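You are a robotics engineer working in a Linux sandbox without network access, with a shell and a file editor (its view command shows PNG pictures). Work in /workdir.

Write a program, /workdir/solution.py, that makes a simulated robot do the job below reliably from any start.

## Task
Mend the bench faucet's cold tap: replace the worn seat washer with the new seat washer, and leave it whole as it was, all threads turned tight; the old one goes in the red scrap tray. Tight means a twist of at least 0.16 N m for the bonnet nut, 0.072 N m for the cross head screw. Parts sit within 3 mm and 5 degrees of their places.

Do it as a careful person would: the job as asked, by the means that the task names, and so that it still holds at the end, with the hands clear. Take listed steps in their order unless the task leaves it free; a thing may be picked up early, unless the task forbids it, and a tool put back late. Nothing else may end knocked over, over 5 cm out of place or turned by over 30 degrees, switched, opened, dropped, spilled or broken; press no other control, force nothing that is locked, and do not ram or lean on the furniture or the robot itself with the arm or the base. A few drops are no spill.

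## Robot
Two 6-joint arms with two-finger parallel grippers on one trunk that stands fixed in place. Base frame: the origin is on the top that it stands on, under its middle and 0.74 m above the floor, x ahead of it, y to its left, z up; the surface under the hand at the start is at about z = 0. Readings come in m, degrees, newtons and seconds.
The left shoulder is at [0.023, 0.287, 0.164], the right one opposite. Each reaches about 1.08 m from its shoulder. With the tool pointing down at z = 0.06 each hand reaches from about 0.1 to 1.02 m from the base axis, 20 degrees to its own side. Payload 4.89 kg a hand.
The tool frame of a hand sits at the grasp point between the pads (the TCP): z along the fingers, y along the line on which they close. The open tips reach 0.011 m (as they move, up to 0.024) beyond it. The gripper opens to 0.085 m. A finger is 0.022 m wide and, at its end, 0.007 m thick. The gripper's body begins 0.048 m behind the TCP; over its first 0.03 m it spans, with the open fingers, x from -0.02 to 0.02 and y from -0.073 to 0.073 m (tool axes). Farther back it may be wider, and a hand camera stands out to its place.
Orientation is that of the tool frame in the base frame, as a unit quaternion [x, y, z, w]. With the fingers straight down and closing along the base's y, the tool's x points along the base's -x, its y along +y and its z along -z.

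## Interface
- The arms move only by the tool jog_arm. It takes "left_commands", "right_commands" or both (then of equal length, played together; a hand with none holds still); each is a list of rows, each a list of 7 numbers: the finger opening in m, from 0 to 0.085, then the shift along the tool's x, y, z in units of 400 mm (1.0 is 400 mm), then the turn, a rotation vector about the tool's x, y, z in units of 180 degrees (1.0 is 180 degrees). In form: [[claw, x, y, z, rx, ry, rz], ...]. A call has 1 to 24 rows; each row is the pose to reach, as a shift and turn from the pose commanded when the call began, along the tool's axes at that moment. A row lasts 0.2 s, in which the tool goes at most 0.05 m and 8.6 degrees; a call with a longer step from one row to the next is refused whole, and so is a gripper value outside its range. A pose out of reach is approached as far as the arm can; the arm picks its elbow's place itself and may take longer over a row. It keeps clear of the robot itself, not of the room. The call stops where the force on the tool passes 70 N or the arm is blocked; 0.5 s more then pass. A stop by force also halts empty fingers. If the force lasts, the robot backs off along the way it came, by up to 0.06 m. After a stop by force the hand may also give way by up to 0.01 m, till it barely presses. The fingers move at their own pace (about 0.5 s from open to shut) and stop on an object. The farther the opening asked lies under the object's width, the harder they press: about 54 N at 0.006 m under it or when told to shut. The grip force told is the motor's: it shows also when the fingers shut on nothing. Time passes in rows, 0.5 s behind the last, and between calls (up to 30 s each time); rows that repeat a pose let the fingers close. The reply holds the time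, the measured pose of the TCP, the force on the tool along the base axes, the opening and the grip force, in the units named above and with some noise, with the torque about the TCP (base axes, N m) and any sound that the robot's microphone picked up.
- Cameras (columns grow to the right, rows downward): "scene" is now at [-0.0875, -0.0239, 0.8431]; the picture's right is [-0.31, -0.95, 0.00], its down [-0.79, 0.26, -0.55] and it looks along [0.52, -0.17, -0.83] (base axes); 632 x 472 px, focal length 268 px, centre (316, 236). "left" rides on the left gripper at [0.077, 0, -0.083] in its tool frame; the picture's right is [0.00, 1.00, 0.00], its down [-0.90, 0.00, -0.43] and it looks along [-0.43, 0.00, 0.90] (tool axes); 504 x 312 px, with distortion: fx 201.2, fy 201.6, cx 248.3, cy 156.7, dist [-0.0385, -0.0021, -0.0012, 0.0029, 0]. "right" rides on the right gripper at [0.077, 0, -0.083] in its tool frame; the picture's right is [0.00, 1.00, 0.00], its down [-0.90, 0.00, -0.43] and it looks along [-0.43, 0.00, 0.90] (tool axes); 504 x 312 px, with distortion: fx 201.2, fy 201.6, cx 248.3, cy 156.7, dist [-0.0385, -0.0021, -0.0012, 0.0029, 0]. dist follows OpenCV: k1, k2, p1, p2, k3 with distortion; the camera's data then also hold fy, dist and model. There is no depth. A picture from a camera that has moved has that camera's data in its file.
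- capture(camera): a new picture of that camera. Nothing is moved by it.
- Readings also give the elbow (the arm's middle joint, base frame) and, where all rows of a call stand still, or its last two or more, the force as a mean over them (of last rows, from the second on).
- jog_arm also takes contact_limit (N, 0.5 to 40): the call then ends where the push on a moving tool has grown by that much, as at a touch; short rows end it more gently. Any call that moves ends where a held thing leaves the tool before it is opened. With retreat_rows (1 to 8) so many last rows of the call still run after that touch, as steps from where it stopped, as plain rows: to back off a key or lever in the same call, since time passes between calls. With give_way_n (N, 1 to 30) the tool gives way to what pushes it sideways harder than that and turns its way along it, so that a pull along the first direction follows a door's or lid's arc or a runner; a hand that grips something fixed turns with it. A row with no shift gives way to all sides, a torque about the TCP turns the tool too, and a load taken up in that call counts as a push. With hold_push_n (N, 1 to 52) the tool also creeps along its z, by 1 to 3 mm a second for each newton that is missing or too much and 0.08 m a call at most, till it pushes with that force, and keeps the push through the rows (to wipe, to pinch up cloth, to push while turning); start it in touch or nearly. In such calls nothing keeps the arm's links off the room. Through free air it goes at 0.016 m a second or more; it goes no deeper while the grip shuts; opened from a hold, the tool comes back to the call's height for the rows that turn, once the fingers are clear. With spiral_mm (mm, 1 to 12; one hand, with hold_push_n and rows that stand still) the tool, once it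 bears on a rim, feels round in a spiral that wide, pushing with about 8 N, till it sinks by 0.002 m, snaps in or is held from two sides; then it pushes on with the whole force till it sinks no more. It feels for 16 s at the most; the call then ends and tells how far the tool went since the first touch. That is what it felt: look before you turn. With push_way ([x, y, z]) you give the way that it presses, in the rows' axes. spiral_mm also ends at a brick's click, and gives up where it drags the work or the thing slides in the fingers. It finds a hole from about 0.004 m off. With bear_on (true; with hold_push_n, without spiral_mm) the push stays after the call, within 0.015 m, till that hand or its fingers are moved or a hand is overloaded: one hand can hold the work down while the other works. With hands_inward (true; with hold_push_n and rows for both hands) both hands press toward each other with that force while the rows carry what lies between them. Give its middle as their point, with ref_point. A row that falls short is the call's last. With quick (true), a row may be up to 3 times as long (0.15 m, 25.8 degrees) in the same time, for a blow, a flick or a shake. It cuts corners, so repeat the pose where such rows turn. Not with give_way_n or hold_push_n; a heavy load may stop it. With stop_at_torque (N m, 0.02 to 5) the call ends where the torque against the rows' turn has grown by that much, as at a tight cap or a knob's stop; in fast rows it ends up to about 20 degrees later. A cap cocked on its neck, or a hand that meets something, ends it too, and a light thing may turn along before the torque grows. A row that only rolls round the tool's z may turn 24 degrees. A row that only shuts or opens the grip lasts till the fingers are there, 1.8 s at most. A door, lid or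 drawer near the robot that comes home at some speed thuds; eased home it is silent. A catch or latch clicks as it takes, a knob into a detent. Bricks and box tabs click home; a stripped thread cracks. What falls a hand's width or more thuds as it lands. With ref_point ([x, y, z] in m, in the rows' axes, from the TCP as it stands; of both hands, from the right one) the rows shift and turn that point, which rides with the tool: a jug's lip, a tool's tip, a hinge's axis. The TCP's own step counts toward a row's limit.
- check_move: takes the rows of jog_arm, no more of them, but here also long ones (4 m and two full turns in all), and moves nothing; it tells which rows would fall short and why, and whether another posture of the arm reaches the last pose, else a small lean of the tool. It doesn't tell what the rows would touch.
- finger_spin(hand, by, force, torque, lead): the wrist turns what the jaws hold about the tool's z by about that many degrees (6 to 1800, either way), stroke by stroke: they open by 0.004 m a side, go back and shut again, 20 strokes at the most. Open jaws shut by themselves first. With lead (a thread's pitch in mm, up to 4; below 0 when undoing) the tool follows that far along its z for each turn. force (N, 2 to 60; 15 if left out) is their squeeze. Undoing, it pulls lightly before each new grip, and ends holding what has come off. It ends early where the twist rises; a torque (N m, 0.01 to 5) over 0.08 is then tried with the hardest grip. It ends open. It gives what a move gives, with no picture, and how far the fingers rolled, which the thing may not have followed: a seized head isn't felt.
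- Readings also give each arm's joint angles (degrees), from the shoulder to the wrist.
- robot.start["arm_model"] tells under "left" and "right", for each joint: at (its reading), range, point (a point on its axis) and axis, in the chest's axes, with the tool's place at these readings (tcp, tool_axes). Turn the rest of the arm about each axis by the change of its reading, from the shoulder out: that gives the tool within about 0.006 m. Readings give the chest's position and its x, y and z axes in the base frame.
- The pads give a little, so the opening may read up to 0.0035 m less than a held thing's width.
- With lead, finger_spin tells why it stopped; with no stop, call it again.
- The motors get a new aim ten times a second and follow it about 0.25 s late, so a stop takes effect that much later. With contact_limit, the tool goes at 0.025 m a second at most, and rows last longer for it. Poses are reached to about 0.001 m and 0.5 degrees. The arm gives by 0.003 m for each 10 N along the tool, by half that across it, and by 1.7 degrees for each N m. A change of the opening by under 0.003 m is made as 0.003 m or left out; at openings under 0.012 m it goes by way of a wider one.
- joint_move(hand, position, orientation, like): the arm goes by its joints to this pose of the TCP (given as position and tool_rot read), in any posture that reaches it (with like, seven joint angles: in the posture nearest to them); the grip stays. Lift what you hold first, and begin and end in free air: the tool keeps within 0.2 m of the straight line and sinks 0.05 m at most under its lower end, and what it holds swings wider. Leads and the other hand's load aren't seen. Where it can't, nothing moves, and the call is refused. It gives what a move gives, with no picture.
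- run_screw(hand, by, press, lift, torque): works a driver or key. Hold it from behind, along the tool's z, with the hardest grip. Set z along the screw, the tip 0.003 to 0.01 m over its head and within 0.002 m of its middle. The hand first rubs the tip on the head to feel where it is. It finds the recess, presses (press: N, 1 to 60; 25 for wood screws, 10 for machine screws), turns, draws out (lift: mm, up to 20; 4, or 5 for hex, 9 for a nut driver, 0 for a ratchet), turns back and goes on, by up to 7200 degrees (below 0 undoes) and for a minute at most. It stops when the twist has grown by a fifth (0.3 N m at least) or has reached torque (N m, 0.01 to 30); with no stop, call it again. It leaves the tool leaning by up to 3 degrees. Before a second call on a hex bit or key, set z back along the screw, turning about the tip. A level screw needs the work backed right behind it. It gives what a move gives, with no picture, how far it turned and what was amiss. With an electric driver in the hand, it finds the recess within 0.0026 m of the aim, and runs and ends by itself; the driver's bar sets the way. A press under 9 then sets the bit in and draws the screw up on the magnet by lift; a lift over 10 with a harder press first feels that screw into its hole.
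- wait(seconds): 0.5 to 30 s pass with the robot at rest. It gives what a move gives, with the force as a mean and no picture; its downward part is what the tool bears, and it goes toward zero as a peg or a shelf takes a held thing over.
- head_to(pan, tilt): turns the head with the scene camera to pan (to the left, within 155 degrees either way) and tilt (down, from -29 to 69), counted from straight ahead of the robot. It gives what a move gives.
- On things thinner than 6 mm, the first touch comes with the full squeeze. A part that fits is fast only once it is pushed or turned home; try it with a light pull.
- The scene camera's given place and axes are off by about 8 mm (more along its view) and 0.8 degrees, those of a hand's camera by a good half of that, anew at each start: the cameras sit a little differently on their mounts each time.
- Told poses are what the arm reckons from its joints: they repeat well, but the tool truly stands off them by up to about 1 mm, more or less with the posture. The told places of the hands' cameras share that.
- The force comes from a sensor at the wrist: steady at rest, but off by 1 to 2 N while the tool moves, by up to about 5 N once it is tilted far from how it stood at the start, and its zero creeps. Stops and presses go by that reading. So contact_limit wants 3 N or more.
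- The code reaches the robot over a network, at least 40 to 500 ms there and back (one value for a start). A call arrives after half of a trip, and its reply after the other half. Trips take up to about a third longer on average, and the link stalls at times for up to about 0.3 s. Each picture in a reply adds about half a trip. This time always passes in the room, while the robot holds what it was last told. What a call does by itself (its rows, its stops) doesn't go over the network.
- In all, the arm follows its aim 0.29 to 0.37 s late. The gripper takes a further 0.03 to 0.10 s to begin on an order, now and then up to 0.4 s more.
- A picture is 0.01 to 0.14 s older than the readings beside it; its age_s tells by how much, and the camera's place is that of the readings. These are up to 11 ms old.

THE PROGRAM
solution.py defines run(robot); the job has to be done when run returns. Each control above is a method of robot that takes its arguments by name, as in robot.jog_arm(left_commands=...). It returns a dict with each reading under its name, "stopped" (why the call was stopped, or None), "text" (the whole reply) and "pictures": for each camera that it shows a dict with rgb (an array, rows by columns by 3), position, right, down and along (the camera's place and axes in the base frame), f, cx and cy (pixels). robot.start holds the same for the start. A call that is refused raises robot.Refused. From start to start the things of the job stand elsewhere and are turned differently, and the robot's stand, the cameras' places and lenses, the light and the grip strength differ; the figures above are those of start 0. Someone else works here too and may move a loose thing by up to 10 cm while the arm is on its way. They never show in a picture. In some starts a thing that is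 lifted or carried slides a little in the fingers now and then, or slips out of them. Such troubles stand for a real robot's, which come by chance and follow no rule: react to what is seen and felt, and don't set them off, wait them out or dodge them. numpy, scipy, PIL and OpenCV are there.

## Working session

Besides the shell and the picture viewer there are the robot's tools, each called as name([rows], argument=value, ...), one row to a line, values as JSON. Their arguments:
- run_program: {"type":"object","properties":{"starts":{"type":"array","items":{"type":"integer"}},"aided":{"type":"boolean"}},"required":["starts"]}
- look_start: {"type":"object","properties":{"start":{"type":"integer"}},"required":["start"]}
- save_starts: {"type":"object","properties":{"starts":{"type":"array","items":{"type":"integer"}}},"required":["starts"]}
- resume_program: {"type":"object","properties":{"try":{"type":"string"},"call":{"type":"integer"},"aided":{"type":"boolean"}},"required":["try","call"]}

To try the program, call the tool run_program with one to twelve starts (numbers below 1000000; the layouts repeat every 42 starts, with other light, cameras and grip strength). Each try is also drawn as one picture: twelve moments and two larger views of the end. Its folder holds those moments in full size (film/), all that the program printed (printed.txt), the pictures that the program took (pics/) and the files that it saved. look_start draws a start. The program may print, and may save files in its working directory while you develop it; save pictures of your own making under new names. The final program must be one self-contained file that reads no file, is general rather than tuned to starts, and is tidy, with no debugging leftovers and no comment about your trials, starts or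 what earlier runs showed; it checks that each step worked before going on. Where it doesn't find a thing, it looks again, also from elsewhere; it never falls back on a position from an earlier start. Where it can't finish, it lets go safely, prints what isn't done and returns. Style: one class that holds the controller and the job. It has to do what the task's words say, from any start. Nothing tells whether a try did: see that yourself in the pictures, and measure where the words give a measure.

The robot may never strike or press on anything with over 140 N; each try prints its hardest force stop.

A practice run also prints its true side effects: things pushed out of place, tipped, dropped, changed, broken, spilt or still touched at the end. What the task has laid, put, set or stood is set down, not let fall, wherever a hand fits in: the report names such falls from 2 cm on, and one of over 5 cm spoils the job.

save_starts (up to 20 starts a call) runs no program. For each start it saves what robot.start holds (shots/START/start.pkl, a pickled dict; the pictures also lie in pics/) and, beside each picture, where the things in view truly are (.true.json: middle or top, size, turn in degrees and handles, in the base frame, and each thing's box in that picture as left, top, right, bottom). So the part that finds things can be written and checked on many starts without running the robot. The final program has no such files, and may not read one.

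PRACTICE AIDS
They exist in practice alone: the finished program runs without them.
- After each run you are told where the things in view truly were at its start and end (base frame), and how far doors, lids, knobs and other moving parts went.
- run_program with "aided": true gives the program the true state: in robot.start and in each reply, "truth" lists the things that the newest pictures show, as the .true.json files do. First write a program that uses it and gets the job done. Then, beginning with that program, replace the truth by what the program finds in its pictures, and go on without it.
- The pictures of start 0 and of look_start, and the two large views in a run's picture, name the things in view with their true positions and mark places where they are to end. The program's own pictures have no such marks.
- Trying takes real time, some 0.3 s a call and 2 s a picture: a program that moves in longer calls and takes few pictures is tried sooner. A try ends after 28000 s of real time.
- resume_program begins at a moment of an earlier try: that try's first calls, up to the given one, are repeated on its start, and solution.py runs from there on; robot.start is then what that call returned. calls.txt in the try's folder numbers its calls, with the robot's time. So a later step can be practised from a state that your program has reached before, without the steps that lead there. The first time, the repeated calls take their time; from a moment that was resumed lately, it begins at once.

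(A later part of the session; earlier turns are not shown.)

```bash
cd /workdir && sed -n 420,860p core.py
```

```text
        """The least clearance on the way straight down to each pose."""
        return np.min([self.clearance(hand, poses + np.array([0, 0, up, 0, 0])) for up in (0, 0.06, 0.12, 0.19)], 0)

    def clears_open_fingers(self, poses):
        return self.room.query(open_fingers(poses))[0].min() > 0.033

    def reaches(self, corners):
        """Asks the robot whether the working arm gets along these corners and a little below the last."""
        corners = [self.pose, *corners, shifted(corners[-1], up=-0.008)]
        poses = np.concatenate([np.linspace(a, b, 4)[1:] for a, b in zip(corners, corners[1:])])
        return "short" not in self.robot.check_move(**{self.hand + "_commands": self.rows_to(poses).tolist()})["text"]

    def carry_height(self):
        return FAUCET_TOP + 0.03 + (self.held.hang if self.held else FINGER_REACH)

    def route(self, goal, *onward):
        """Corners of a clear way to the goal, up, across and down, and on from there. None if there is none."""
        level = self.carry_height()
        above = lambda pose: shifted(pose, up=max(0, level - pose[2]))
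        drawn_back = shifted(self.pose, back=0.05)
        starts = [[above(self.pose)]] + [[drawn_back, above(drawn_back)]] * int(abs(self.pose[4]) > 14)
        detours = [[pose_at(LOOKOUT[self.hand][:2] + np.array(shift), level + 0.02, (self.pose[3] + goal[3]) / 2)]
                   for shift in ((0.02, 0), (0.02, -0.2 * SIDE[self.hand]))]
        ways = []
        for start, detour in product(starts[::-1], [[]] + detours):
            corners = [*start, *detour, above(goal), goal, *onward]
            poses = np.concatenate([np.linspace(a, b, 9)[1:] for a, b in zip(corners, corners[1:])])
            ways.append((min(MARGIN, self.clearance(self.hand, poses).min()) - 0.003 * len(detour), corners))
        ways.sort(key=lambda way: -way[0])
        return next((corners for room, corners in ways if room > 0 and self.reaches(corners)), None)

    def travel(self, goal):
        """Goes to a pose in free air over the top of everything on the bench."""
        sweep = np.linspace(self.pose, np.r_[self.pose[:3], goal[3:]], 13)
        cramped = abs(goal[3] - self.pose[3]) > 10 and not self.clears_open_fingers(sweep)
        if cramped or distance(goal, self.pose) > 0.015 or abs(goal[4] - self.pose[4]) > 2:
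            corners = self.route(goal)
            if not corners and not np.array_equal(goal, LOOKOUT[self.hand]):
                self.travel(np.array(LOOKOUT[self.hand], float))
                corners = self.route(goal)
            if not corners:
                raise RuntimeError(f"the {self.hand} arm has no clear way")
            for corner in corners[:-1]:
                if np.abs(corner - self.pose).max() > 0.002 and np.abs(corner - goal).max() > 0:
                    self.move(corner)
        elif abs(goal[4]) < 1:
            self.turn_to(goal[3])
        self.move(goal)

    def look_from(self, pose):
        """Goes as far down toward a pose as the wide open fingers stay off the room."""
        column = [shifted(pose, up=up) for up in np.linspace(0.12, 0, 7)]
        self.open_wide()
        self.travel([column[0], *takewhile(self.clears_open_fingers, column)][-1])

    def hand_over(self):
        """Puts the working hand to rest and brings the other to its lookout."""
        self.travel(np.array(LOOKOUT[self.hand], float))
        self.move(np.array(REST[self.hand], float))
        self.control(OTHER[self.hand])
        self.move(np.array(LOOKOUT[self.hand], float))

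    def use(self, hand):
        if hand != self.hand:
            self.hand_over()
        if hand not in self.camera_error:
            self.calibrate_camera()

    def room_at(self, place, lean=0):
        """The worker's clearances over this place on the bench, at one yaw after another."""
        middle = self.heading(self.worker, place)
        poses = np.array([pose_at(place, 0.022, middle + turn, lean) for turn in range(-150, 151, 50)])
        return self.clearance_above(self.worker, poses)

    def is_empty(self, place, part, spacing=0.056):
        """Whether this place is so far from other parts and nearly as far from the mat's edges."""
        others = [other.foot for key, other in self.loose.items() if key is not part]
        return (distance(self.off_mat, place).min() > spacing - 0.02
                and all(distance(place, foot) > spacing for foot in others))

    def is_free(self, place, part):
        """Whether the worker can turn its hand all round a part at this place."""
        return distance(self.free, place).min() < 0.014 and self.is_empty(place, part)

    def free_spots(self):
        """Empty places where the worker has room: the roomy ones first, by their distance from the tap."""
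        spots = sorted(self.free, key=lambda spot: distance(spot, self.tap))
        return (spot for spacing in (0.075, 0.064) for spot in spots if self.is_empty(spot, self.held, spacing))

    def passing_spots(self):
        """The free spots, and then other empty places where the worker can at least take a part over."""
        yield from self.free_spots()
        spots = [spot for spot in self.mat[::3] if self.is_empty(spot, self.held)]
        rooms = np.array([max(self.room_at(spot, lean).max() for lean in (0, 25)) for spot in spots])
        yield from (spots[k] for k in np.argsort(-rooms) if rooms[k] > MARGIN)

    # ------------------------------------------------------------------ seeing

    def snap(self):
        """A picture from the working hand, with colour layers that are zero on the bench's mat."""
        picture = dict(self.robot.capture(camera=self.hand)["pictures"][self.hand])
        logs = np.log(cv2.GaussianBlur(picture["rgb"].astype(np.float32), (0, 0), 0.7) + 4)
        layers = np.dstack([logs[..., 0] - logs[..., 1], logs[..., 2] - logs[..., 1], logs.mean(2)])
        if self.hand not in self.tint:
            bench = layers[:len(layers) * 3 // 5].reshape(-1, 3)
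            greenest = np.median(bench[bench[:, 0] < np.percentile(bench[:, 0], 40)], 0)
            self.tint[self.hand] = np.median(bench[abs(bench - greenest)[:, :2].max(1) < 0.1], 0)
        picture["layers"] = layers - self.tint[self.hand]
        picture["error"] = self.camera_error.get(self.hand, np.zeros(6))
        picture["loose"] = dict(self.loose)
        return picture

    @staticmethod
    def camera(picture):
        """Place and axes (as rows) of a picture's camera, corrected for how it sits on its mount."""
        axes = np.array([picture["right"], picture["down"], picture["along"]])
        error = picture["error"]
        return picture["position"] + error[:3] @ axes, Rotation.from_rotvec(error[3:]).as_matrix() @ axes

    def project(self, picture, places):
        """Pixels (column, row) of places in the base frame."""
        eye, axes = self.camera(picture)
        seen = (places - eye) @ axes.T
        x, y = np.moveaxis(seen[..., :2] / np.maximum(seen[..., 2:], 1e-3), -1, 0)
        k1, k2, p1, p2, k3 = picture["dist"]
        r2 = np.minimum(x * x + y * y, 3)
        scale = 1 + r2 * (k1 + r2 * (k2 + r2 * k3))
        return np.stack([picture["cx"] + picture["f"] * (x * scale + 2 * p1 * x * y + p2 * (r2 + 2 * x * x)),
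                         picture["cy"] + picture["fy"] * (y * scale + p1 * (r2 + 2 * y * y) + 2 * p2 * x * y)], -1)

    def sample(self, picture, layers, places):
        """What three layers of a picture hold at a grid of places; not a number where it doesn't show them."""
        pixels = self.project(picture, places).astype(np.float32)
        return cv2.remap(layers, pixels, None, cv2.INTER_LINEAR, borderValue=(np.nan,) * 3)

    def blot_out(self, picture, image, base, height):
        """Sets an image of the picture to zero where it shows an upright body over these places."""
        body = np.r_[base, base + height * UP]
        in_front = body[(body - picture["position"]) @ picture["along"] > 0.02]
        if len(in_front):
            cv2.fillConvexPoly(image, cv2.convexHull(self.project(picture, in_front).astype(np.int32)), 0)
        return image

    def plan_view(self, picture, centre, height, half, cell):
        """The picture redrawn from above on a level plane: the cells' places and masks by colour."""
        places = plane(centre, height, half, cell)
        red, blue, light = np.moveaxis(self.sample(picture, picture["layers"], places), -1, 0)
        odd = (abs(red) > 0.16) | (abs(blue) > 0.2) | (abs(light + 0.25) > 0.8)
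        return {"places": places, "cell": cell, "light": np.nan_to_num(light, nan=-3.0), "brown": red - blue,
                "warm": np.nan_to_num(red),
                "mat": (abs(red) < 0.12) & (abs(blue) < 0.14) & (abs(light + 0.17) < 0.73),
                "wood": (red - blue > 0.3) & (abs(red - 0.42) < 0.28) & (abs(blue + 0.37) < 0.33) & (light > -0.75),
                "shown": ~np.isnan(light),
                "odd": odd,
                "pale": odd & (light > -0.7),
                "brass": blue < -0.5,
                "blue": blue - red > 0.5,
                "red": (red > 0.65) & (blue > -0.3),
                "yellow": (blue < -0.75) & (abs(red - 0.4) < 0.3)}

    @staticmethod
    def blobs(view, mask, least):
        """The mask's patches that are at least so wide, measured in metres."""
        found, cell, corner = [], view["cell"], view["places"][0, 0]
        for contour in cv2.findContours(mask.astype(np.uint8), cv2.RETR_EXTERNAL, cv2.CHAIN_APPROX_SIMPLE)[0]:
            outline = np.ascontiguousarray(contour[:, :, ::-1])
            _, (first, second), angle = cv2.minAreaRect(outline)
            if min(first, second) * cell >= least:
                moments = cv2.moments(cv2.convexHull(outline))
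                centre = corner + np.array([moments["m10"], moments["m01"], 0]) * cell / moments["m00"]
                found.append(Blob(centre, (min(first, second) + 1) * cell, (max(first, second) + 1) * cell,
                                  angle + 90 * (second > first), cv2.contourArea(outline) / (first * second)))
        return found

    @staticmethod
    def amid(view, colour, blob, radius, share=0.2):
        """Whether this share of what lies round a patch has the colour; that tells it from look-alikes elsewhere."""
        return view[colour][distance(view["places"], blob.centre) < radius].mean() > share

    def cap_blobs(self, view, colour):
        return [blob for blob in self.blobs(view, view[colour], 0.016)
                if blob.short < 0.029 and blob.long < 0.04 and blob.fill > 0.6]

    def find_caps(self, picture):
        """The blue and the red cap, known by their size and their distance from each other."""
        view = self.plan_view(picture, (0.33, 0), CAP_HEIGHT, (0.25, 0.55), 0.001)
        misfit = lambda pair: abs(distance(*pair) - TAP_SPACING)
        blues = [blob.centre for blob in self.cap_blobs(view, "blue") if self.amid(view, "mat", blob, 0.2)]
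        pairs = product(blues, [blob.centre for blob in self.cap_blobs(view, "red")])
        return min((pair for pair in pairs if misfit(pair) < 0.01), key=misfit, default=None)

    def find_driver(self, picture, near=(0.33, 0), half=(0.3, 0.75), cell=0.0015):
        """Middle of the driver's yellow handle; what looks yellow on the faucet is a reflection."""
        view = self.plan_view(picture, near, DRIVER.foot + DRIVER.sight, half, cell)
        faucet = self.tap - TAP_SPACING / 2 * unit(self.tap_yaw)
        blobs = [blob for blob in self.blobs(view, view["yellow"], 0.009)
                 if blob.short < 0.045 and blob.long < 0.13 and distance(blob.centre, faucet) > 0.19
                 and self.amid(view, "wood", blob, 0.07)]
        return max(blobs, key=lambda blob: blob.short * blob.long).centre if blobs else None

    def find_tray(self, picture):
        view = self.plan_view(picture, (0.33, 0), TRAY_RIM, (0.33, 0.8), 0.002)
        misfit = lambda blob: max(abs(blob.short - TRAY_SIZE[0]), abs(blob.long - TRAY_SIZE[1]))
        blobs = [blob for blob in self.blobs(view, view["red"], 0.07)
                 if misfit(blob) < 0.025 and blob.fill > 0.85 and self.amid(view, "mat", blob, 0.14)]
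        return min(blobs, key=misfit, default=None)

    def in_tray(self, places, spare):
        """Which places are within the tray's rim, or no farther than this beyond it."""
        return np.all([abs((places - self.tray.centre) @ unit(self.tray.angle + turn)) < size / 2 + spare
                       for turn, size in zip((90, 0), TRAY_SIZE)], 0)

    def dark_spots(self, view, size):
        """Lone dark patches about so wide on mat, wood or tray, darkest first, each with how brown it is."""
        cells = size / view["cell"]
        smooth = ndimage.gaussian_filter(view["light"], cells / 5.6)
        ring = np.round(1.1 * cells * unit(np.arange(0, 360, 22.5))[:, :2]).astype(int)
        around = lambda layer: np.array([np.roll(layer, shift, (0, 1)) for shift in ring])
        contrast = around(smooth).min(0) - smooth
        peaks = (contrast > 0.3) & (contrast == ndimage.maximum_filter(contrast, int(1.5 * cells)))
        tray = view["red"] & self.in_tray(view["places"], 0.02)
        peaks &= around(view["wood"] | view["mat"] | tray).mean(0) > 0.7
        for peak in sorted(map(tuple, np.argwhere(peaks)), key=lambda peak: -contrast[peak]):
            dark = view["light"] < smooth[peak] + 0.6 * contrast[peak]
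            dark &= distance(view["places"], view["places"][peak]) < 1.1 * size
            for blob in self.blobs(view, dark, 0.5 * size):
                if blob.long < 1.55 * size:
                    yield blob, np.median(view["brown"][dark])

    def stands_alone(self, part, picture, seen):
        """Whether what a picture shows at this point is on the bench, and neither an open finger nor another thing."""
        column, row = self.project(picture, seen) - [picture["cx"], picture["cy"]]
        if row > 0.2 * picture["f"] and abs(column) > 0.35 * picture["f"] or seen[1] < self.mat[:, 1].min() - 0.04:
            return False
        eye = self.camera(picture)[0]
        low, *sight = eye + (seen - eye) * (np.r_[0.01, 0.05:0.15:0.01][:, None] - eye[2]) / (seen[2] - eye[2])
        others = [(place.foot, other.width * (1.3 if other.looks == part.looks else 0.8))
                  for other, place in self.loose.items() if other is not part]
        others += [(self.driver, 0.04), ((0, 0), 0.08)] + [(place, 0.1) for place in self.base.values()]
        others += [(place, 0.015) for place in self.ruled_out()]
        return self.room.query(sight)[0].min() > 0.02 and all(distance(low, at) > radius for at, radius in others)

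    def find_washer(self, part, picture, near, half, cell, bias):
        """A black washer, on the board or beside it.

        At the board's edge a positive bias favours its lying on the board, a negative one on the mat.
        """
        view = self.plan_view(picture, near, 0.01, half, cell)
        eye = self.camera(picture)[0]
        patches = ndimage.label(ndimage.binary_opening(view["wood"], iterations=round(0.003 / cell)))[0]
        for blob, brown in self.dark_spots(view, part.width):
            if blob.short < 0.0105 or brown > 0.8 or not self.stands_alone(part, picture, blob.centre):
                continue
            middles = part.sight + np.array([[0], [BOARD_TOP]])
            low, high = eye + (blob.centre - eye) * (middles - eye[2]) / (0.01 - eye[2]) - part.sight * UP
            near = (patches > 0) & (distance(view["places"], low) < 0.045)
            board = view["places"][near]
            if len(board) > 20:
                nearest = patches[near] == patches[near][np.argmin(distance(board, low))]
                hull = cv2.convexHull(board[nearest, :2].astype(np.float32))
                inside = sum(cv2.pointPolygonTest(hull, tuple(place[:2]), True) for place in (low, high))
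                if inside + 0.007 + bias > 0:
                    return Place(high)
            return Place(low, edge=board[::max(1, len(board) // 1500)])
        return None

    def find_part(self, part, picture, near, half=0.14, cell=0.0005, bias=0.0):
        """The place of a loose part: of the whole, lone patches of its size, the one nearest to near."""
        picture = {**picture, "layers": self.blot_out(picture, picture["layers"].copy(), self.plinth(0.002), PLINTH[2])}
        if not part.looks:
            return self.find_washer(part, picture, near, half, cell, bias)
        view = self.plan_view(picture, near, part.sight, half, cell)
        border = ~ndimage.binary_erosion(view["shown"], iterations=round(0.003 / cell))
        steps, (least, most) = round(0.002 / cell), sorted([part.width, part.length])
        for colour in part.looks:
            mask = ndimage.binary_opening(ndimage.binary_closing(view[colour], iterations=steps), iterations=steps)
            patches = ndimage.label(mask)[0]
            blobs = [blob for blob in self.blobs(view, ~np.isin(patches, patches[border]) & mask, 0.5 * least)
                     if blob.short < 1.5 * part.width and 0.6 * part.width < blob.long < 1.8 * most
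                     and self.stands_alone(part, picture, blob.centre)
                     and (part is not SCREW or self.amid(view, "mat", blob, 0.02, 0.6))]
            if blobs:
                blob = min(blobs, key=lambda blob: distance(blob.centre, near))
                return Place(blob.centre * [1, 1, 0], blob.angle)
        return None

    def on_faucet(self, places):
        """Coordinates along and across the faucet, from its middle."""
        offsets = places - self.tap
        return offsets @ unit(self.tap_yaw) + TAP_SPACING / 2, offsets @ unit(self.tap_yaw + 90)

    def plinth(self, spare=0.0):
        """Places on the bench all over the faucet's base, and so far beyond it."""
        along, across = np.meshgrid(*(np.linspace(-1, 1, int(half / 0.003)) * (half + spare) for half in PLINTH[:2]))
        return (self.tap + (along.reshape(-1, 1) - TAP_SPACING / 2) * unit(self.tap_yaw)
                + across.reshape(-1, 1) * unit(self.tap_yaw + 90))

    def change(self, first, picture):
        """For each pixel 1 if it shows something new, -1 if the same as at first or a shadow, 0 if it tells nothing."""
        now = picture["layers"] - np.median(picture["layers"] - first["layers"], (0, 1))
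        low, high = (bound(first["layers"], (4, 4, 1)) for bound in (ndimage.minimum_filter, ndimage.maximum_filter))
        new = ((now < low - [0.07, 0.07, 0.3]) | (now > high + [0.07, 0.07, 0.17])).any(-1)
        votes = np.where(new, 1, -1).astype(np.float32) * (np.maximum(now, high)[..., 2] > -0.9)
        known = [(self.tap + 0.08 * UP, 0.07, 0.024), (self.driver * [1, 1, 0] + STAND_TOP * UP, 0.1, 0.022)]
        known += [(place.foot, part.length, np.hypot(part.width, part.length) / 2 + 0.008)
                  for part, place in chain(first["loose"].items(), self.loose.items())]
        for foot, height, radius in known:
            self.blot_out(picture, votes, foot + radius * unit(np.arange(0, 360, 30)), height)
        return votes

    def ground(self):
        """The bench as a grid of places at the height of the mat, the board or the faucet's steps."""
        middle, half, cell = BENCH
        views = (self.plan_view(first, middle, BOARD_TOP, half, cell) for first in self.first_pictures[self.hand])
        board = ndimage.binary_fill_holes(sum(1 * view["wood"] - view["mat"] for view in views) > 0)
        places = plane(middle, BOARD_TOP * board, half, cell)
        along, across = self.on_faucet(places)
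        for length, width, height in (PLINTH, DECK):
            places[(abs(along) < length + 0.002) & (abs(across) < width + 0.002), 2] = height
        places[np.hypot(np.maximum(0, abs(along) - TAP_SPACING / 2), across) < PLATE_RADIUS, 2] = NUT.foot
        return places

    def find_change(self, part):
        """The rough place of a part: what is new on the bench or the deck since the first pictures.

        The screw shows less than any thing that was only nudged, so for it just a small, lone patch counts.
        """
        self.use(next(iter(self.first_pictures), self.hand))
        firsts, places = self.first_pictures[self.hand], self.ground()
        levels, middles = places[..., 2], places + min(part.width, part.length) / 2 * UP
        pictures = self.look_round([first["pose"] for first in firsts])
        votes = np.nan_to_num([self.sample(picture, self.change(first, picture), middles)
                               for first, picture in zip(firsts, pictures)])
        lead = np.maximum(votes, votes / 2).sum(0).clip(0) * (levels <= DECK[2]) * (distance(places, self.tap) < 0.45)
        for place in self.ruled_out():
            lead[distance(places, place) < 0.02] = 0
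        smooth = ndimage.gaussian_filter(lead, 0.3 * np.sqrt(part.width * part.length) / BENCH[2])
        peaks = np.argwhere((smooth > 0.6) & (smooth == ndimage.maximum_filter(smooth, 41)))
        for peak in sorted(map(tuple, peaks), key=lambda peak: -smooth[peak]):
            away = distance(places, places[peak])
            near = away < 0.8 * max(part.width, part.length)
            if part is not SCREW or smooth[~near & (away < 0.03)].max() < 0.3 * smooth[peak]:
                near &= abs(levels - levels[peak]) < 0.02
                foot = np.r_[np.average(places[near, :2], 0, lead[near] + 1e-9), levels[peak]]
                return Place(foot, None, places[(levels > foot[2]) & (away < 0.06)][::3], True)
        raise NotSeen(part.name)

    def find_screw(self, picture, near):
        """The head of the screw if it lies on the open mat, and the heading from there to its tip."""
        view = self.plan_view(picture, near, SCREW.sight, 0.025, 0.0002)
        steel = view["warm"] > np.median(view["warm"]) + 0.12
        thickness = 2 * view["cell"] * ndimage.distance_transform_edt(steel)
        head = view["places"].reshape(-1, 3)[thickness.argmax()]
        shank = view["places"][steel & (abs(distance(view["places"], head) - 0.01) < 0.0035)] - head
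        lone = view["mat"].mean() > 0.5 and thickness.max() < 1.4 * SCREW.width and distance(head, near) < 0.024
        if lone and len(shank) > 100:
            return Place(head * [1, 1, 0], np.degrees(np.arctan2(*shank.mean(0)[1::-1])))
        return None

    def failed_yaws(self, place):
        return [yaw for foot, yaw in self.misses if distance(foot, place) < 0.02]

    def ruled_out(self):
        """Places where the fingers have come up empty three times."""
        return [foot for foot, _ in self.misses if len(self.failed_yaws(foot)) > 2]

    def search_part(self, part, pictures=()):
        """Finds a loose part by its looks or by what has changed; that comes first for one that was dropped.

        A place that was ruled out counts again when there is no other.
        """
        self.loose.pop(part, None)
        ways = [lambda: self.search(lambda picture: self.find_part(part, picture, *BENCH), part.name, pictures),
                lambda: self.find_change(part)]
        for way in ways[::-1] if part in [SCREW, *self.dropped] else ways:
            with suppress(NotSeen):
                self.loose[part] = way()
                return
        doubtful = [foot for foot in self.ruled_out() if len(self.failed_yaws(foot)) < 6]
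        if not doubtful:
            raise NotSeen(part.name)
        self.loose[part] = Place(doubtful[-1], rough=True)

    def find_stand_hole(self, near):
        view = self.plan_view(self.snap(), near, STAND_TOP, 0.03, 0.0003)
        holes = [blob.centre for blob, _ in self.dark_spots(view, 0.007)]
        return min(holes, key=lambda hole: distance(hole, near), default=None)

    def find_grip_ends(self):
        """Where along the tool's z the camera sees the two ends of the held driver's yellow grip."""
        picture = self.snap()
        side, down, along = (np.array(picture[axis]) for axis in ("right", "down", "along"))
        x, z = -0.9 * down - 0.43 * along, 0.9 * along - 0.43 * down
        levels = np.arange(-0.04, 0.085, 0.0001)
        line = picture["position"] + (0.015 - CAMERA[0]) * x + (levels[:, None, None] - CAMERA[2]) * z
        band = line + np.linspace(-0.004, 0.004, 9)[:, None] * side
        strip = self.sample(picture, picture["rgb"].astype(np.float32), band)
        slope = ndimage.gaussian_filter1d(strip.mean(1) @ [0.5, 0.5, -1], 10, order=1)
        return levels[[np.argmax(slope * (levels < 0.005)), np.argmin(slope * (levels > 0.005))]]

    def search(self, find, what, pictures=()):
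        """Looks in these pictures, then from one lookout after another, until find sees the thing."""
        for picture in chain(pictures, map(self.look_out, islice(self.lookout_shifts, len(LOOKOUT_SHIFTS)))):
            found = find(picture)
            if found is not None:
                return found
        raise NotSeen(what)

    def look_out(self, shift):
        lookout = np.array(LOOKOUT[self.hand], float) + [shift[0], shift[1] * SIDE[self.hand], 0, 0, shift[2]]
        if self.route(lookout):
            self.travel(lookout)
        return self.snap()

    def look_round(self, poses):
        self.open_wide()
        pictures = []
        for pose in poses:
            self.travel(pose)
            pictures.append({**self.snap(), "pose": pose})
        return pictures

    def round_tap(self):
        """Poses to look from all round the tap, drawn toward the hand's own side if its arm lacks room there."""
        for share in (0, 0.1, 0.2, 0.3):
            middle = self.tap[:2] + share * (LOOKOUT[self.hand][:2] - self.tap[:2])
            yaws = sorted(self.yaws_at(middle, self.tap_yaw, 90))
            poses = [pose_at(middle, 0.33, yaw) for yaw in yaws[::-1]] + [pose_at(middle, 0.23, yaw) for yaw in yaws]
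            if self.clearance(self.hand, poses).min() > 2 * MARGIN:
                break
        return poses

    def sight_caps(self):
        """Takes the first pictures round the tap. Gives each cap seen: picture, 0 if cold or 1 if hot, pixel."""
        self.first_pictures[self.hand] = self.look_round(self.round_tap())
        sightings = []
        for picture, (number, colour) in product(self.first_pictures[self.hand], enumerate(("blue", "red"))):
            place = self.tap - number * TAP_SPACING * unit(self.tap_yaw)
            for blob in self.cap_blobs(self.plan_view(picture, place, CAP_HEIGHT, 0.035, 0.0004), colour)[:1]:
                sightings.append((picture, number, self.project(picture, blob.centre)))
        return sightings
```

```bash
cd /workdir && sed -n 860,1300p core.py
```

```text
        return sightings

    def calibrate_camera(self):
        """Learns from the two caps how the camera sits, and where the taps are."""
        for _ in range(3):
            sightings = self.sight_caps()
            seen = np.bincount([number for _, number, _ in sightings], minlength=2)
            if seen.max() >= 4:
                break
            self.note_taps(*self.search(self.find_caps, "faucet"))
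        else:
            raise RuntimeError("the caps are not to be seen from near by")

        def misfit(guess):
            places = np.column_stack([guess[6:].reshape(2, 2), [CAP_HEIGHT] * 2])
            errors = [self.project({**picture, "error": guess[:6]}, places[number]) - pixel
                      for picture, number, pixel in sightings]
            return np.r_[np.ravel(errors) / 0.6, guess[:3] / 0.004, guess[3:6] / 0.007]

        guess = np.r_[np.zeros(6), self.tap[:2], (self.tap - TAP_SPACING * unit(self.tap_yaw))[:2]]
        fit = least_squares(misfit, guess, x_scale=0.003, loss="soft_l1").x
        self.camera_error[self.hand] = fit[:6]
        self.first_pictures[self.hand] = [{**first, "error": fit[:6]} for first in self.first_pictures[self.hand]]
        if seen.min() >= 2:
            self.note_taps(fit[6:8], fit[8:10])

    def note_taps(self, cold, hot):
        self.tap = np.array([cold[0], cold[1], 0])
        self.tap_yaw = np.degrees(np.arctan2(cold[1] - hot[1], cold[0] - hot[0]))

    def map_room(self, pictures):
        """Finds the side wall and the free mat, and stacks points where things stand."""
        cell = 0.01
        views = [self.plan_view(picture, (0.42, 0.05), 0.0, (0.35, 0.9), cell / 2) for picture in pictures]
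        mat, wood, red = (ndimage.binary_opening(np.any([view[colour] for view in views], 0), iterations=2)[::2, ::2]
                          for colour in ("mat", "wood", "red"))
        places = views[0]["places"][::2, ::2]
        self.wall = places[0, mat.sum(0) >= 5, 1].max() + cell
        self.off_mat = places[~mat]
        self.mat = places[ndimage.distance_transform_edt(np.pad(mat, 1))[1:-1, 1:-1] * cell > 0.035][::2]
        patches = ndimage.label(wood)[0]
        board = np.isin(patches, patches[wood & (distance(places, self.driver) < 0.06)])
        low = mat | ndimage.binary_fill_holes(board) | (places[..., 0] < 0.16)
        tall = ndimage.binary_opening(~low & ~red & (places[..., 0] > 0.38), np.ones((7, 7)))
        behind_front = places[..., 0] - np.maximum.accumulate(places[..., 0] * ~tall)
        heights = np.minimum(0.27, 2.7 * np.maximum(cell * (ndimage.distance_transform_edt(~low) - 1), behind_front))
        along, across = self.on_faucet(places)
        known = (abs(along) < 0.17) & (abs(across) < 0.1) | (distance(places, self.tray.centre) < 0.1)
        heights[known] = 0.02 * ~low[known]
        heights[self.in_tray(places, -0.008)] = 0
        heights[(abs(along) < DECK[0] + cell) & (abs(across) < DECK[1] + cell)] = DECK[2] - 0.002
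        spout = [(-0.1 * k, -0.115 * k) for k in np.linspace(0, 1, 17)]
        for a, b in [(TAP_SPACING / 2, 0), (-TAP_SPACING / 2, 0)] + spout:
            heights[np.hypot(along - a, across - b) < (0.008 if b else 0.018)] = FAUCET_TOP
        heights[distance(places, self.driver) < 0.018] = FAUCET_TOP
        tops = (places + heights[..., None] * UP).reshape(-1, 3)
        points = (tops - np.arange(0, 0.27, 0.02)[:, None, None] * UP).reshape(-1, 3)
        self.room = cKDTree(points[points[:, 2] > 0.012])

    # ------------------------------------------------------------ handling parts

    def open_wide(self):
        self.gap[self.hand] = OPEN

    def over_tap(self, part, yaw, up=0.0):
        return pose_at(self.tap, part.foot + part.hang + up, yaw)

    def hover_over_tap(self, yaw):
        self.travel(pose_at(self.tap, self.carry_height(), yaw))

    def note_axis(self):
        """Shut on something fixed, the hand is drawn onto the tap's axis along the closing line."""
        self.axis_touches = self.axis_touches[-5:] + [(self.measured_axes()[:2, 1], self.reading("position")[:2])]
        lines = np.array([line for line, _ in self.axis_touches] + list(0.3 * np.eye(2)))
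        offsets = [line @ (place - self.tap[:2]) for line, place in self.axis_touches] + [0, 0]
        self.tap = self.tap + [*np.linalg.lstsq(lines, np.array(offsets), rcond=None)[0], 0]

    def grip_at_tap(self, part, yaw):
        self.hover_over_tap(yaw)
        self.open_for(part)
        self.settle(pose_at(self.tap, FAUCET_TOP + 0.003 + FINGER_REACH, yaw))
        if not self.feel(self.over_tap(part, yaw), force=6):
            raise Missed(f"something is in the way of the fingers at the {part.name}")
        self.settle(self.over_tap(part, yaw))
        if not self.close_on(part) or self.reading("finger_gap") < min(part.width, part.length) - 0.0035:
            self.open_for(part)
            raise Missed(f"the {part.name} is not on the tap")

    def pull_free(self):
        """Draws the held part up off the tap, with no more force than it may take. False if it stays."""
        start, force = self.height(), self.held.pull
        for pull in np.r_[np.arange(28, force, 9), force]:
            self.follow(np.r_[self.pose[:2], start + pull * GIVE, self.pose[3:]], step=0.001)
            if self.height() > start + 0.6 * pull * GIVE and self.reading("force")[2] > -min(12, 0.6 * pull):
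                return self.feel(np.r_[self.pose[:2], FAUCET_TOP + self.held.hang, self.pose[3:]], 12)
        self.relax()
        return False

    def set_down(self, pose):
        """Lowers the held part until the bench takes it, and lets go. Gives the pose where it did."""
        part = self.held
        self.travel(shifted(pose, up=0.025))
        if self.feel(shifted(pose, up=-0.012), step=0.002):
            raise RuntimeError(f"the {part.name} met nothing to stand on")
        pose = self.measured_pose()
        self.open_for(part)
        self.move(shifted(pose, up=0.05), step=0.015)
        return pose

    def note_parked(self, part, pose):
        self.parked[part] = pose_at(pose, part.hang, pose[3])
        self.loose[part] = Place(pose[:3] * [1, 1, 0])

    def park(self):
        """Stands the held part on a free spot of the mat."""
        part = self.held
        self.fitted_yaw.setdefault(part, self.pose[3])
        for spot in self.free_spots():
            pose = pose_at(spot, part.hang, self.yaws_at(spot, self.pose[3], 15, near=self.pose[3])[0])
            if self.route(pose):
                return self.note_parked(part, self.set_down(pose))
        raise RuntimeError(f"there is no room for the {part.name}")

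    def pick_up(self, part):
        """Takes a part in the way that it was held before if it still stands where it was put, else afresh."""
        pose = self.parked.pop(part, None)
        if pose is not None:
            self.look_from(shifted(pose, up=0.06))
            seen = self.find_part(part, self.snap(), pose[:2])
            self.loose[part] = seen or self.loose[part]
            if seen and distance(seen.foot, pose) < 0.009:
                self.open_for(part)
                self.settle(shifted(pose, up=0.05))
                if self.feel(pose, force=5):
                    self.settle(pose)
                    self.close_on(part)
                if not self.holds_round_sides(part):
                    self.let_be(part)
        if not self.held:
            self.take_loose(part)
        del self.loose[part]
        self.rise(0.03)

    def lower_onto_tap(self, part, seat):
        """Lowers the held part to its seat, feeling round the axis for the way in. False if there is none.

        A part that stops too high may only have slid in the fingers; setting it on its rim tells which it is.
        """
        fit, yaw = FITS[part], seat[3]
        self.travel(pose_at(seat, self.carry_height(), *seat[3:]))
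        rings = [radius * unit(yaw + turn) for radius in (0.001, 0.002) for turn in np.arange(0, 360, 0.06 / radius)]
        slack = fit.slack
        for trial, shift in enumerate([np.zeros(3)] * 2 + rings):
            if trial % 6 == 1 and fit.sink:
                slack = self.touch_down(seat + [*(0.005 * unit(yaw + 90)), 0, 0], fit.clear) - fit.sink
                self.move(shifted(self.pose, up=0.006))
            self.touch_down(seat + [*shift, 0, 0], fit.clear)
            if fit.shove:
                self.bear(fit.shove)
                self.bear(2)
            if self.height() - seat[2] < slack:
                return True
            self.move(shifted(self.pose, up=0.006))
        return False

    def put_on_tap(self, part, yaw):
        for _ in range(3):
            if self.lower_onto_tap(part, self.over_tap(part, yaw)):
                return
            self.take_afresh(part)
        raise RuntimeError(f"the {part.name} doesn't go into its place")

    def press_on(self, part):
        """Lets go and presses on the part's top with the fingertips. Gives how far that stands over its place."""
        fit = FITS[part]
        top = pose_at(self.tap, fit.top + FINGER_REACH, self.pose[3])
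        self.open_for(part)
        self.move(shifted(top, up=0.014), step=0.015)
        self.set_fingers(fit.spread)
        standing = self.touch_down(top, 0.014)
        for push in (fit.push, 1.25 * fit.push) if fit.push and standing < 0.006 else ():
            self.follow(shifted(self.pose, up=-min(push * GIVE + max(0, standing), MOST_PUSH * GIVE)), step=0.002)
            self.bear(3)
            standing = self.height() - top[2]
            if standing < 0.001:
                break
        self.rise(0.012)
        return standing

    def press_home(self, part):
        """True if the part is on the tap, and down as far as it belongs."""
        return -0.0028 < self.press_on(part) < 0.0016

    # ------------------------------------------------------------- loose parts

    @staticmethod
    def pinch(foot, yaws, lean, pad):
        """Poses with the fingertips just over the ground, and a part at this offset along the pads' width."""
        sine, axes = np.sin(np.radians(lean)), frame([(0, 0, 0, yaw, lean) for yaw in yaws])
        tips = foot + (0.0015 + FINGER_HALF_WIDTH * abs(sine) + pad * sine) * UP - pad * axes[..., 0]
        return np.column_stack([tips - FINGER_REACH * axes[..., 2], yaws, np.full(len(yaws), lean)])

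    def loose_grips(self, part):
        """Poses that hold a loose part, and their costs: dear are leaning, neighbours and yaws that have failed."""
        foot, angle, edge, _ = self.loose[part]
        room = self.room.data[self.room.query_ball_point(foot, 0.06)]
        plinth = self.plinth()
        around = [edge, room[room[:, 2] > foot[2]], plinth[(distance(plinth, foot) < 0.06) & (foot[2] < PLINTH[2])]]
        around += [place.foot + other.width / 2 * unit(np.arange(0, 360, 30))
                   for other, place in self.loose.items() if other is not part]
        around = np.concatenate(around) - foot
        yaws = np.arange(-240.0, 241, 10)
        ahead = around @ unit(yaws).T
        across = abs(around @ unit(yaws + 90).T) - max(part.width, part.length) / 2 - 0.016
        ways = 1 if part in (CARTRIDGE, SCREW) else 2
        askew = 0 if angle is None else 4 * np.sin(np.radians(ways * (yaws - angle))) ** 2
        askew += sum(30 * np.cos(np.radians(yaws - yaw)) ** 4 for yaw in self.failed_yaws(foot))
        poses, costs = [], []
        for lean in (0, 15, -15, 25, -25, 35, 45, 55):
            sine, cosine = np.sin(np.radians(lean)), np.cos(np.radians(lean))
            middle = -np.sign(lean) * min(FINGER_HALF_WIDTH, 0.005 + 0.00012 * abs(lean))
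            pads = np.clip(middle + np.array([0, 0.004, -0.004, 0.007, -0.007]), -FINGER_HALF_WIDTH, FINGER_HALF_WIDTH)
            beside = abs(ahead - pads[:, None, None] * cosine) - FINGER_HALF_WIDTH * cosine - 0.008 * abs(sine)
            spare = np.maximum(beside, across).min(1, initial=0.006)
            cost = 100 * abs(pads - middle)[:, None] - 250 * spare + 5 * (spare < 0.0015) + 10 * (spare < -0.002)
            poses.append(self.pinch(foot, yaws, lean, pads[cost.argmin(0), None]))
            costs.append(cost.min(0) + askew + 1.5 * (lean != 0) + abs(lean) / 25)
        return np.concatenate(poses), np.concatenate(costs)

    def grip_choices(self, part):
        """For each hand the grips that its arm has room for, best first; the better hand comes first."""
        poses, costs = self.loose_grips(part)
        change, choices = abs(poses[:, 3:] - self.pose[3:]), []
        foot = self.loose[part].foot
        helping = 50 if self.is_free(foot, part) or distance(foot, self.passed) < 0.02 else 4
        for hand in SIDE:
            clearance = self.clearance_above(hand, poses)
            cost = costs + helping * (hand != self.worker) + 2 * (hand != self.hand) - 30 * np.minimum(clearance, 0.07)
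            cost += 500 * np.maximum(0, MARGIN - clearance) + change.sum(1) / 300 + (change.max(1) > 3)
            order = [k for k in np.argsort(cost) if clearance[k] > LEAST_MARGIN]
            if order:
                choices.append((cost[order[0]], hand, poses[order]))
        return [choice[1:] for choice in sorted(choices, key=lambda choice: choice[0])]

    def plan_grip(self, part):
        """Changes to the hand that takes a loose part best, and gives the pose."""
        for hand, poses in self.grip_choices(part):
            self.use(hand)
            for pose in poses[:40]:
                if self.route(shifted(pose, back=0.06), pose):
                    return pose
        raise RuntimeError(f"no hand can reach the {part.name}")

    def look_closely(self, part):
        """The place of the part under the hand. A rough place stands unless the picture betters it."""
        place, picture = self.loose[part], self.snap()
        bias = (0.0, 0.008, -0.008)[len(self.failed_yaws(place.foot)) % 3]
        head = part is SCREW and self.find_screw(picture, place.foot)
        seen = head or self.find_part(part, picture, place.foot, bias=bias)
        if not place.rough:
            return seen
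        agrees = seen and seen.foot[2] == place.foot[2] and distance(seen.foot, place.foot) < 0.025
        return place._replace(foot=seen.foot, angle=seen.angle) if agrees else place

    def shut_at(self, part, pose, back):
        """Feels its way down, then along the fingers to the pose, and shuts. If that gives no grip, goes back again."""
        spare, level = max(0, part.length - part.width) + 0.015, self.pose[2]
        self.open_for(part, spare)
        with suppress(OutOfReach):
            if self.feel(shifted(pose, back=back), force=6):
                self.settle(shifted(pose, back=back))
                self.feel(pose)
        if np.linalg.norm(self.reading("position") - pose[:3]) > 0.004 or not self.close_on(part):
            self.open_for(part, spare)
            self.move(shifted(self.measured_pose(), back=back), step=0.015)
            self.rise(max(0, level - self.pose[2]))

    def grip_loose(self, part):
        """Shuts a hand on a loose part, wherever and however it lies."""
        looks = 0
        for _ in range(24):
            pose, before = self.plan_grip(part), self.loose[part]
            back = 0.06 + max(0, before.foot[2] - BOARD_TOP)
            self.look_from(shifted(pose, back=back))
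            seen = self.look_closely(part)
            if not seen:
                self.search_part(part)
                if distance(self.loose[part].foot, before.foot) < 0.015:
                    self.loose[part] = self.loose[part]._replace(rough=True)
                looks = 0
                continue
            self.loose[part], hand = seen, self.hand
            looks = 1 + looks * (distance(seen.foot, before.foot) < 0.02)
            looked_from, pose = pose, self.plan_grip(part)
            changed = distance(pose, looked_from) > 0.012 or any(abs(pose - looked_from)[3:] > 10)
            if hand != self.hand or changed and looks < 3:
                continue
            if changed:
                self.look_from(shifted(pose, back=back))
            self.shut_at(part, pose, back - 0.005)
            if self.held:
                self.misses = []
                return
            self.misses, looks = self.misses + [(seen.foot, pose[3])], 0
            if seen.rough:
                self.search_part(part)
        raise RuntimeError(f"the {part.name} can't be gripped")

    def shift_loose(self, lean, turn=0):
        """Carries the part just gripped to a free spot and sets it down at this lean. Gives the hand's yaw there."""
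        part, held = self.held, self.measured_pose()
        middle = min(part.width, part.length) / 2 * UP
        offset = (self.loose[part].foot + middle - held[:3]) @ frame(held)
        self.move(shifted(held, up=0.008, back=0.01), step=0.005)
        for spot in self.passing_spots():
            poses = np.array([np.r_[spot + middle + 0.001 * UP - frame((0, 0, 0, yaw, lean)) @ offset, yaw, lean]
                              for yaw in self.yaws_at(spot, held[3], 30, near=held[3] + turn)])
            for pose in poses[self.clearance_above(self.hand, poses) > (MARGIN if lean < 60 else LEAST_MARGIN)]:
                if self.route(pose):
                    self.set_down(pose)
                    self.loose[part], self.passed = Place(spot), spot
                    self.rise(0.13 * (lean > 60), step=0.04)
                    return pose[3]
        raise RuntimeError(f"there is no room for the {part.name}")

    def round_at(self, part, pose):
        """Shuts again at this pose, which centres the part along the closing line. True if on its round sides."""
        self.open_for(part, np.hypot(part.width, part.length) - part.width + 0.022)
        self.turn_to(pose[3])
        self.settle(pose)
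        self.close_on(part)
        return self.holds_round_sides(part)

    def take_loose(self, part):
        """Ends with the worker holding the part upright and centred between its fingers."""
        for _ in range(8):
            self.grip_loose(part)
            pose, foot = self.measured_pose(), self.loose[part].foot
            if self.hand != self.worker or abs(pose[4]) > 2 or not self.is_free(foot, part):
                self.shift_loose(pose[4])
                continue
            self.loose[part] = Place(pose[:3] * [1, 1, 0])
            yaws = [self.yaws_at(pose, pose[3] + turn, 180, near=pose[3])[0] for turn in (90, 0, 135, 45)]
            if part is CARTRIDGE and self.upend_cartridge(*yaws[:2]):
                continue
            round_at = lambda yaws: [yaw for yaw in yaws if self.round_at(part, pose_at(pose, part.hang, yaw))]
            sides = round_at(yaws[:2]) or round_at(yaws[2:])
            if len(sides) == 2 and (part is not NUT or self.find_flats(NUT)):
                return
            self.let_be(part)
            if len(sides) == 1:
                self.upend(part, sides[0])
        raise RuntimeError(f"the {part.name} can't be stood upright")

    def find_flats(self, part):
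        """Shuts on a six-sided part, at other yaws if need be, until the pads lie on two flats."""
        pose = self.pose
        for turn in (0, 20, -20, 40):
            self.open_for(part)
            self.turn_to(pose[3] + turn)
            if not self.close_on(part) or self.reading("finger_gap") < part.width + 0.0005:
                return self.held is not None
        return True

    def let_be(self, part):
        self.open_for(part, 0.04)
        self.rise(0.06)

    def upend_cartridge(self, aside, across):
        """Looks along the last grip's closing line to see which way the brass stem points. False if that is up."""
        foot = self.loose[CARTRIDGE].foot
        self.let_be(CARTRIDGE)
        self.turn_to(aside)
        view = self.plan_view(self.snap(), foot, 0.005, 0.025, 0.0005)
        stem = np.median(view["places"][view["brown"] > np.percentile(view["brown"], 97)], 0) - foot
        if abs(stem @ unit(aside)) > 0.008:
            self.feel(pose_at(foot, CARTRIDGE.hang, aside))
            return False
        yaw = across + 180 * (stem @ unit(across) > 0)
        self.loose[CARTRIDGE] = Place(foot + (stem @ unit(yaw) + 0.014) * unit(yaw))
        self.upend(CARTRIDGE, yaw)
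        return True

    def upend(self, part, yaw):
        """Takes a part by its round sides and tips it by a quarter turn, the end on the camera's side going up."""
        foot, pad = self.loose[part].foot, min(0, part.length / 2 - 0.0115)
        for lean in (-15, 0) if part.width > 0.02 else (0,):
            pose = self.pinch(foot, [self.nearest_yaw(foot, yaw)], lean, pad)[0]
            if self.route(shifted(pose, up=0.05), pose):
                self.travel(shifted(pose, up=0.05))
                self.open_for(part, 0.03)
                if self.feel(pose) and self.close_on(part):
                    return self.shift_loose(66)
                self.let_be(part)
        return yaw

    def take_afresh(self, part):
        """Puts the held part down and takes it again; a cap, nut or handle that has tumbled is turned over."""
        self.park()
        yaw = self.parked.pop(part)[3]
        if part in self.dropped and part in (CAP, NUT, HANDLE):
            self.upend(part, self.upend(part, yaw))
        self.pick_up(part)

    def search_fallen(self, part):
        """Finds a part that has fallen. As it may lie unseen against a parked one, these are moved aside in turn."""
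        for other in list(self.parked):
            with suppress(NotSeen):
                return self.search_part(part)
            self.use(self.worker)
            vacated = self.loose[other]
            self.pick_up(other)
            self.loose[part] = vacated
            self.park()
        self.search_part(part)

    def retrieve(self, part):
        """Finds a part that has slipped out, back on the tap or on the bench, and stands it on the mat."""
        self.loose.pop(part, None)
        self.open_for(part)
        self.rise(0.04)
        with suppress(Missed):
            if distance(self.pose, self.tap) < 0.1 and part is NUT:
                self.take_off_nut()
            elif distance(self.pose, self.tap) < 0.1:
                self.take_off(part)
        if part not in self.loose:
            self.search_fallen(part)
        self.lay_ready(part)

    def take_screw(self):
        """Moves the lying screw onto the open mat and takes it by its head, its tip away from the camera."""
        for _ in range(6):
            self.grip_loose(SCREW)
            yaw = self.shift_loose(self.pose[4], turn=60)
            self.use(self.worker)
            self.open_wide()
            seen = self.loose[SCREW]._replace(angle=yaw)
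            for _ in range(3):
                yaw = self.nearest_yaw(seen.foot, seen.angle)
                self.travel(pose_at(seen.foot + 0.02 * unit(yaw), 0.06, yaw))
```

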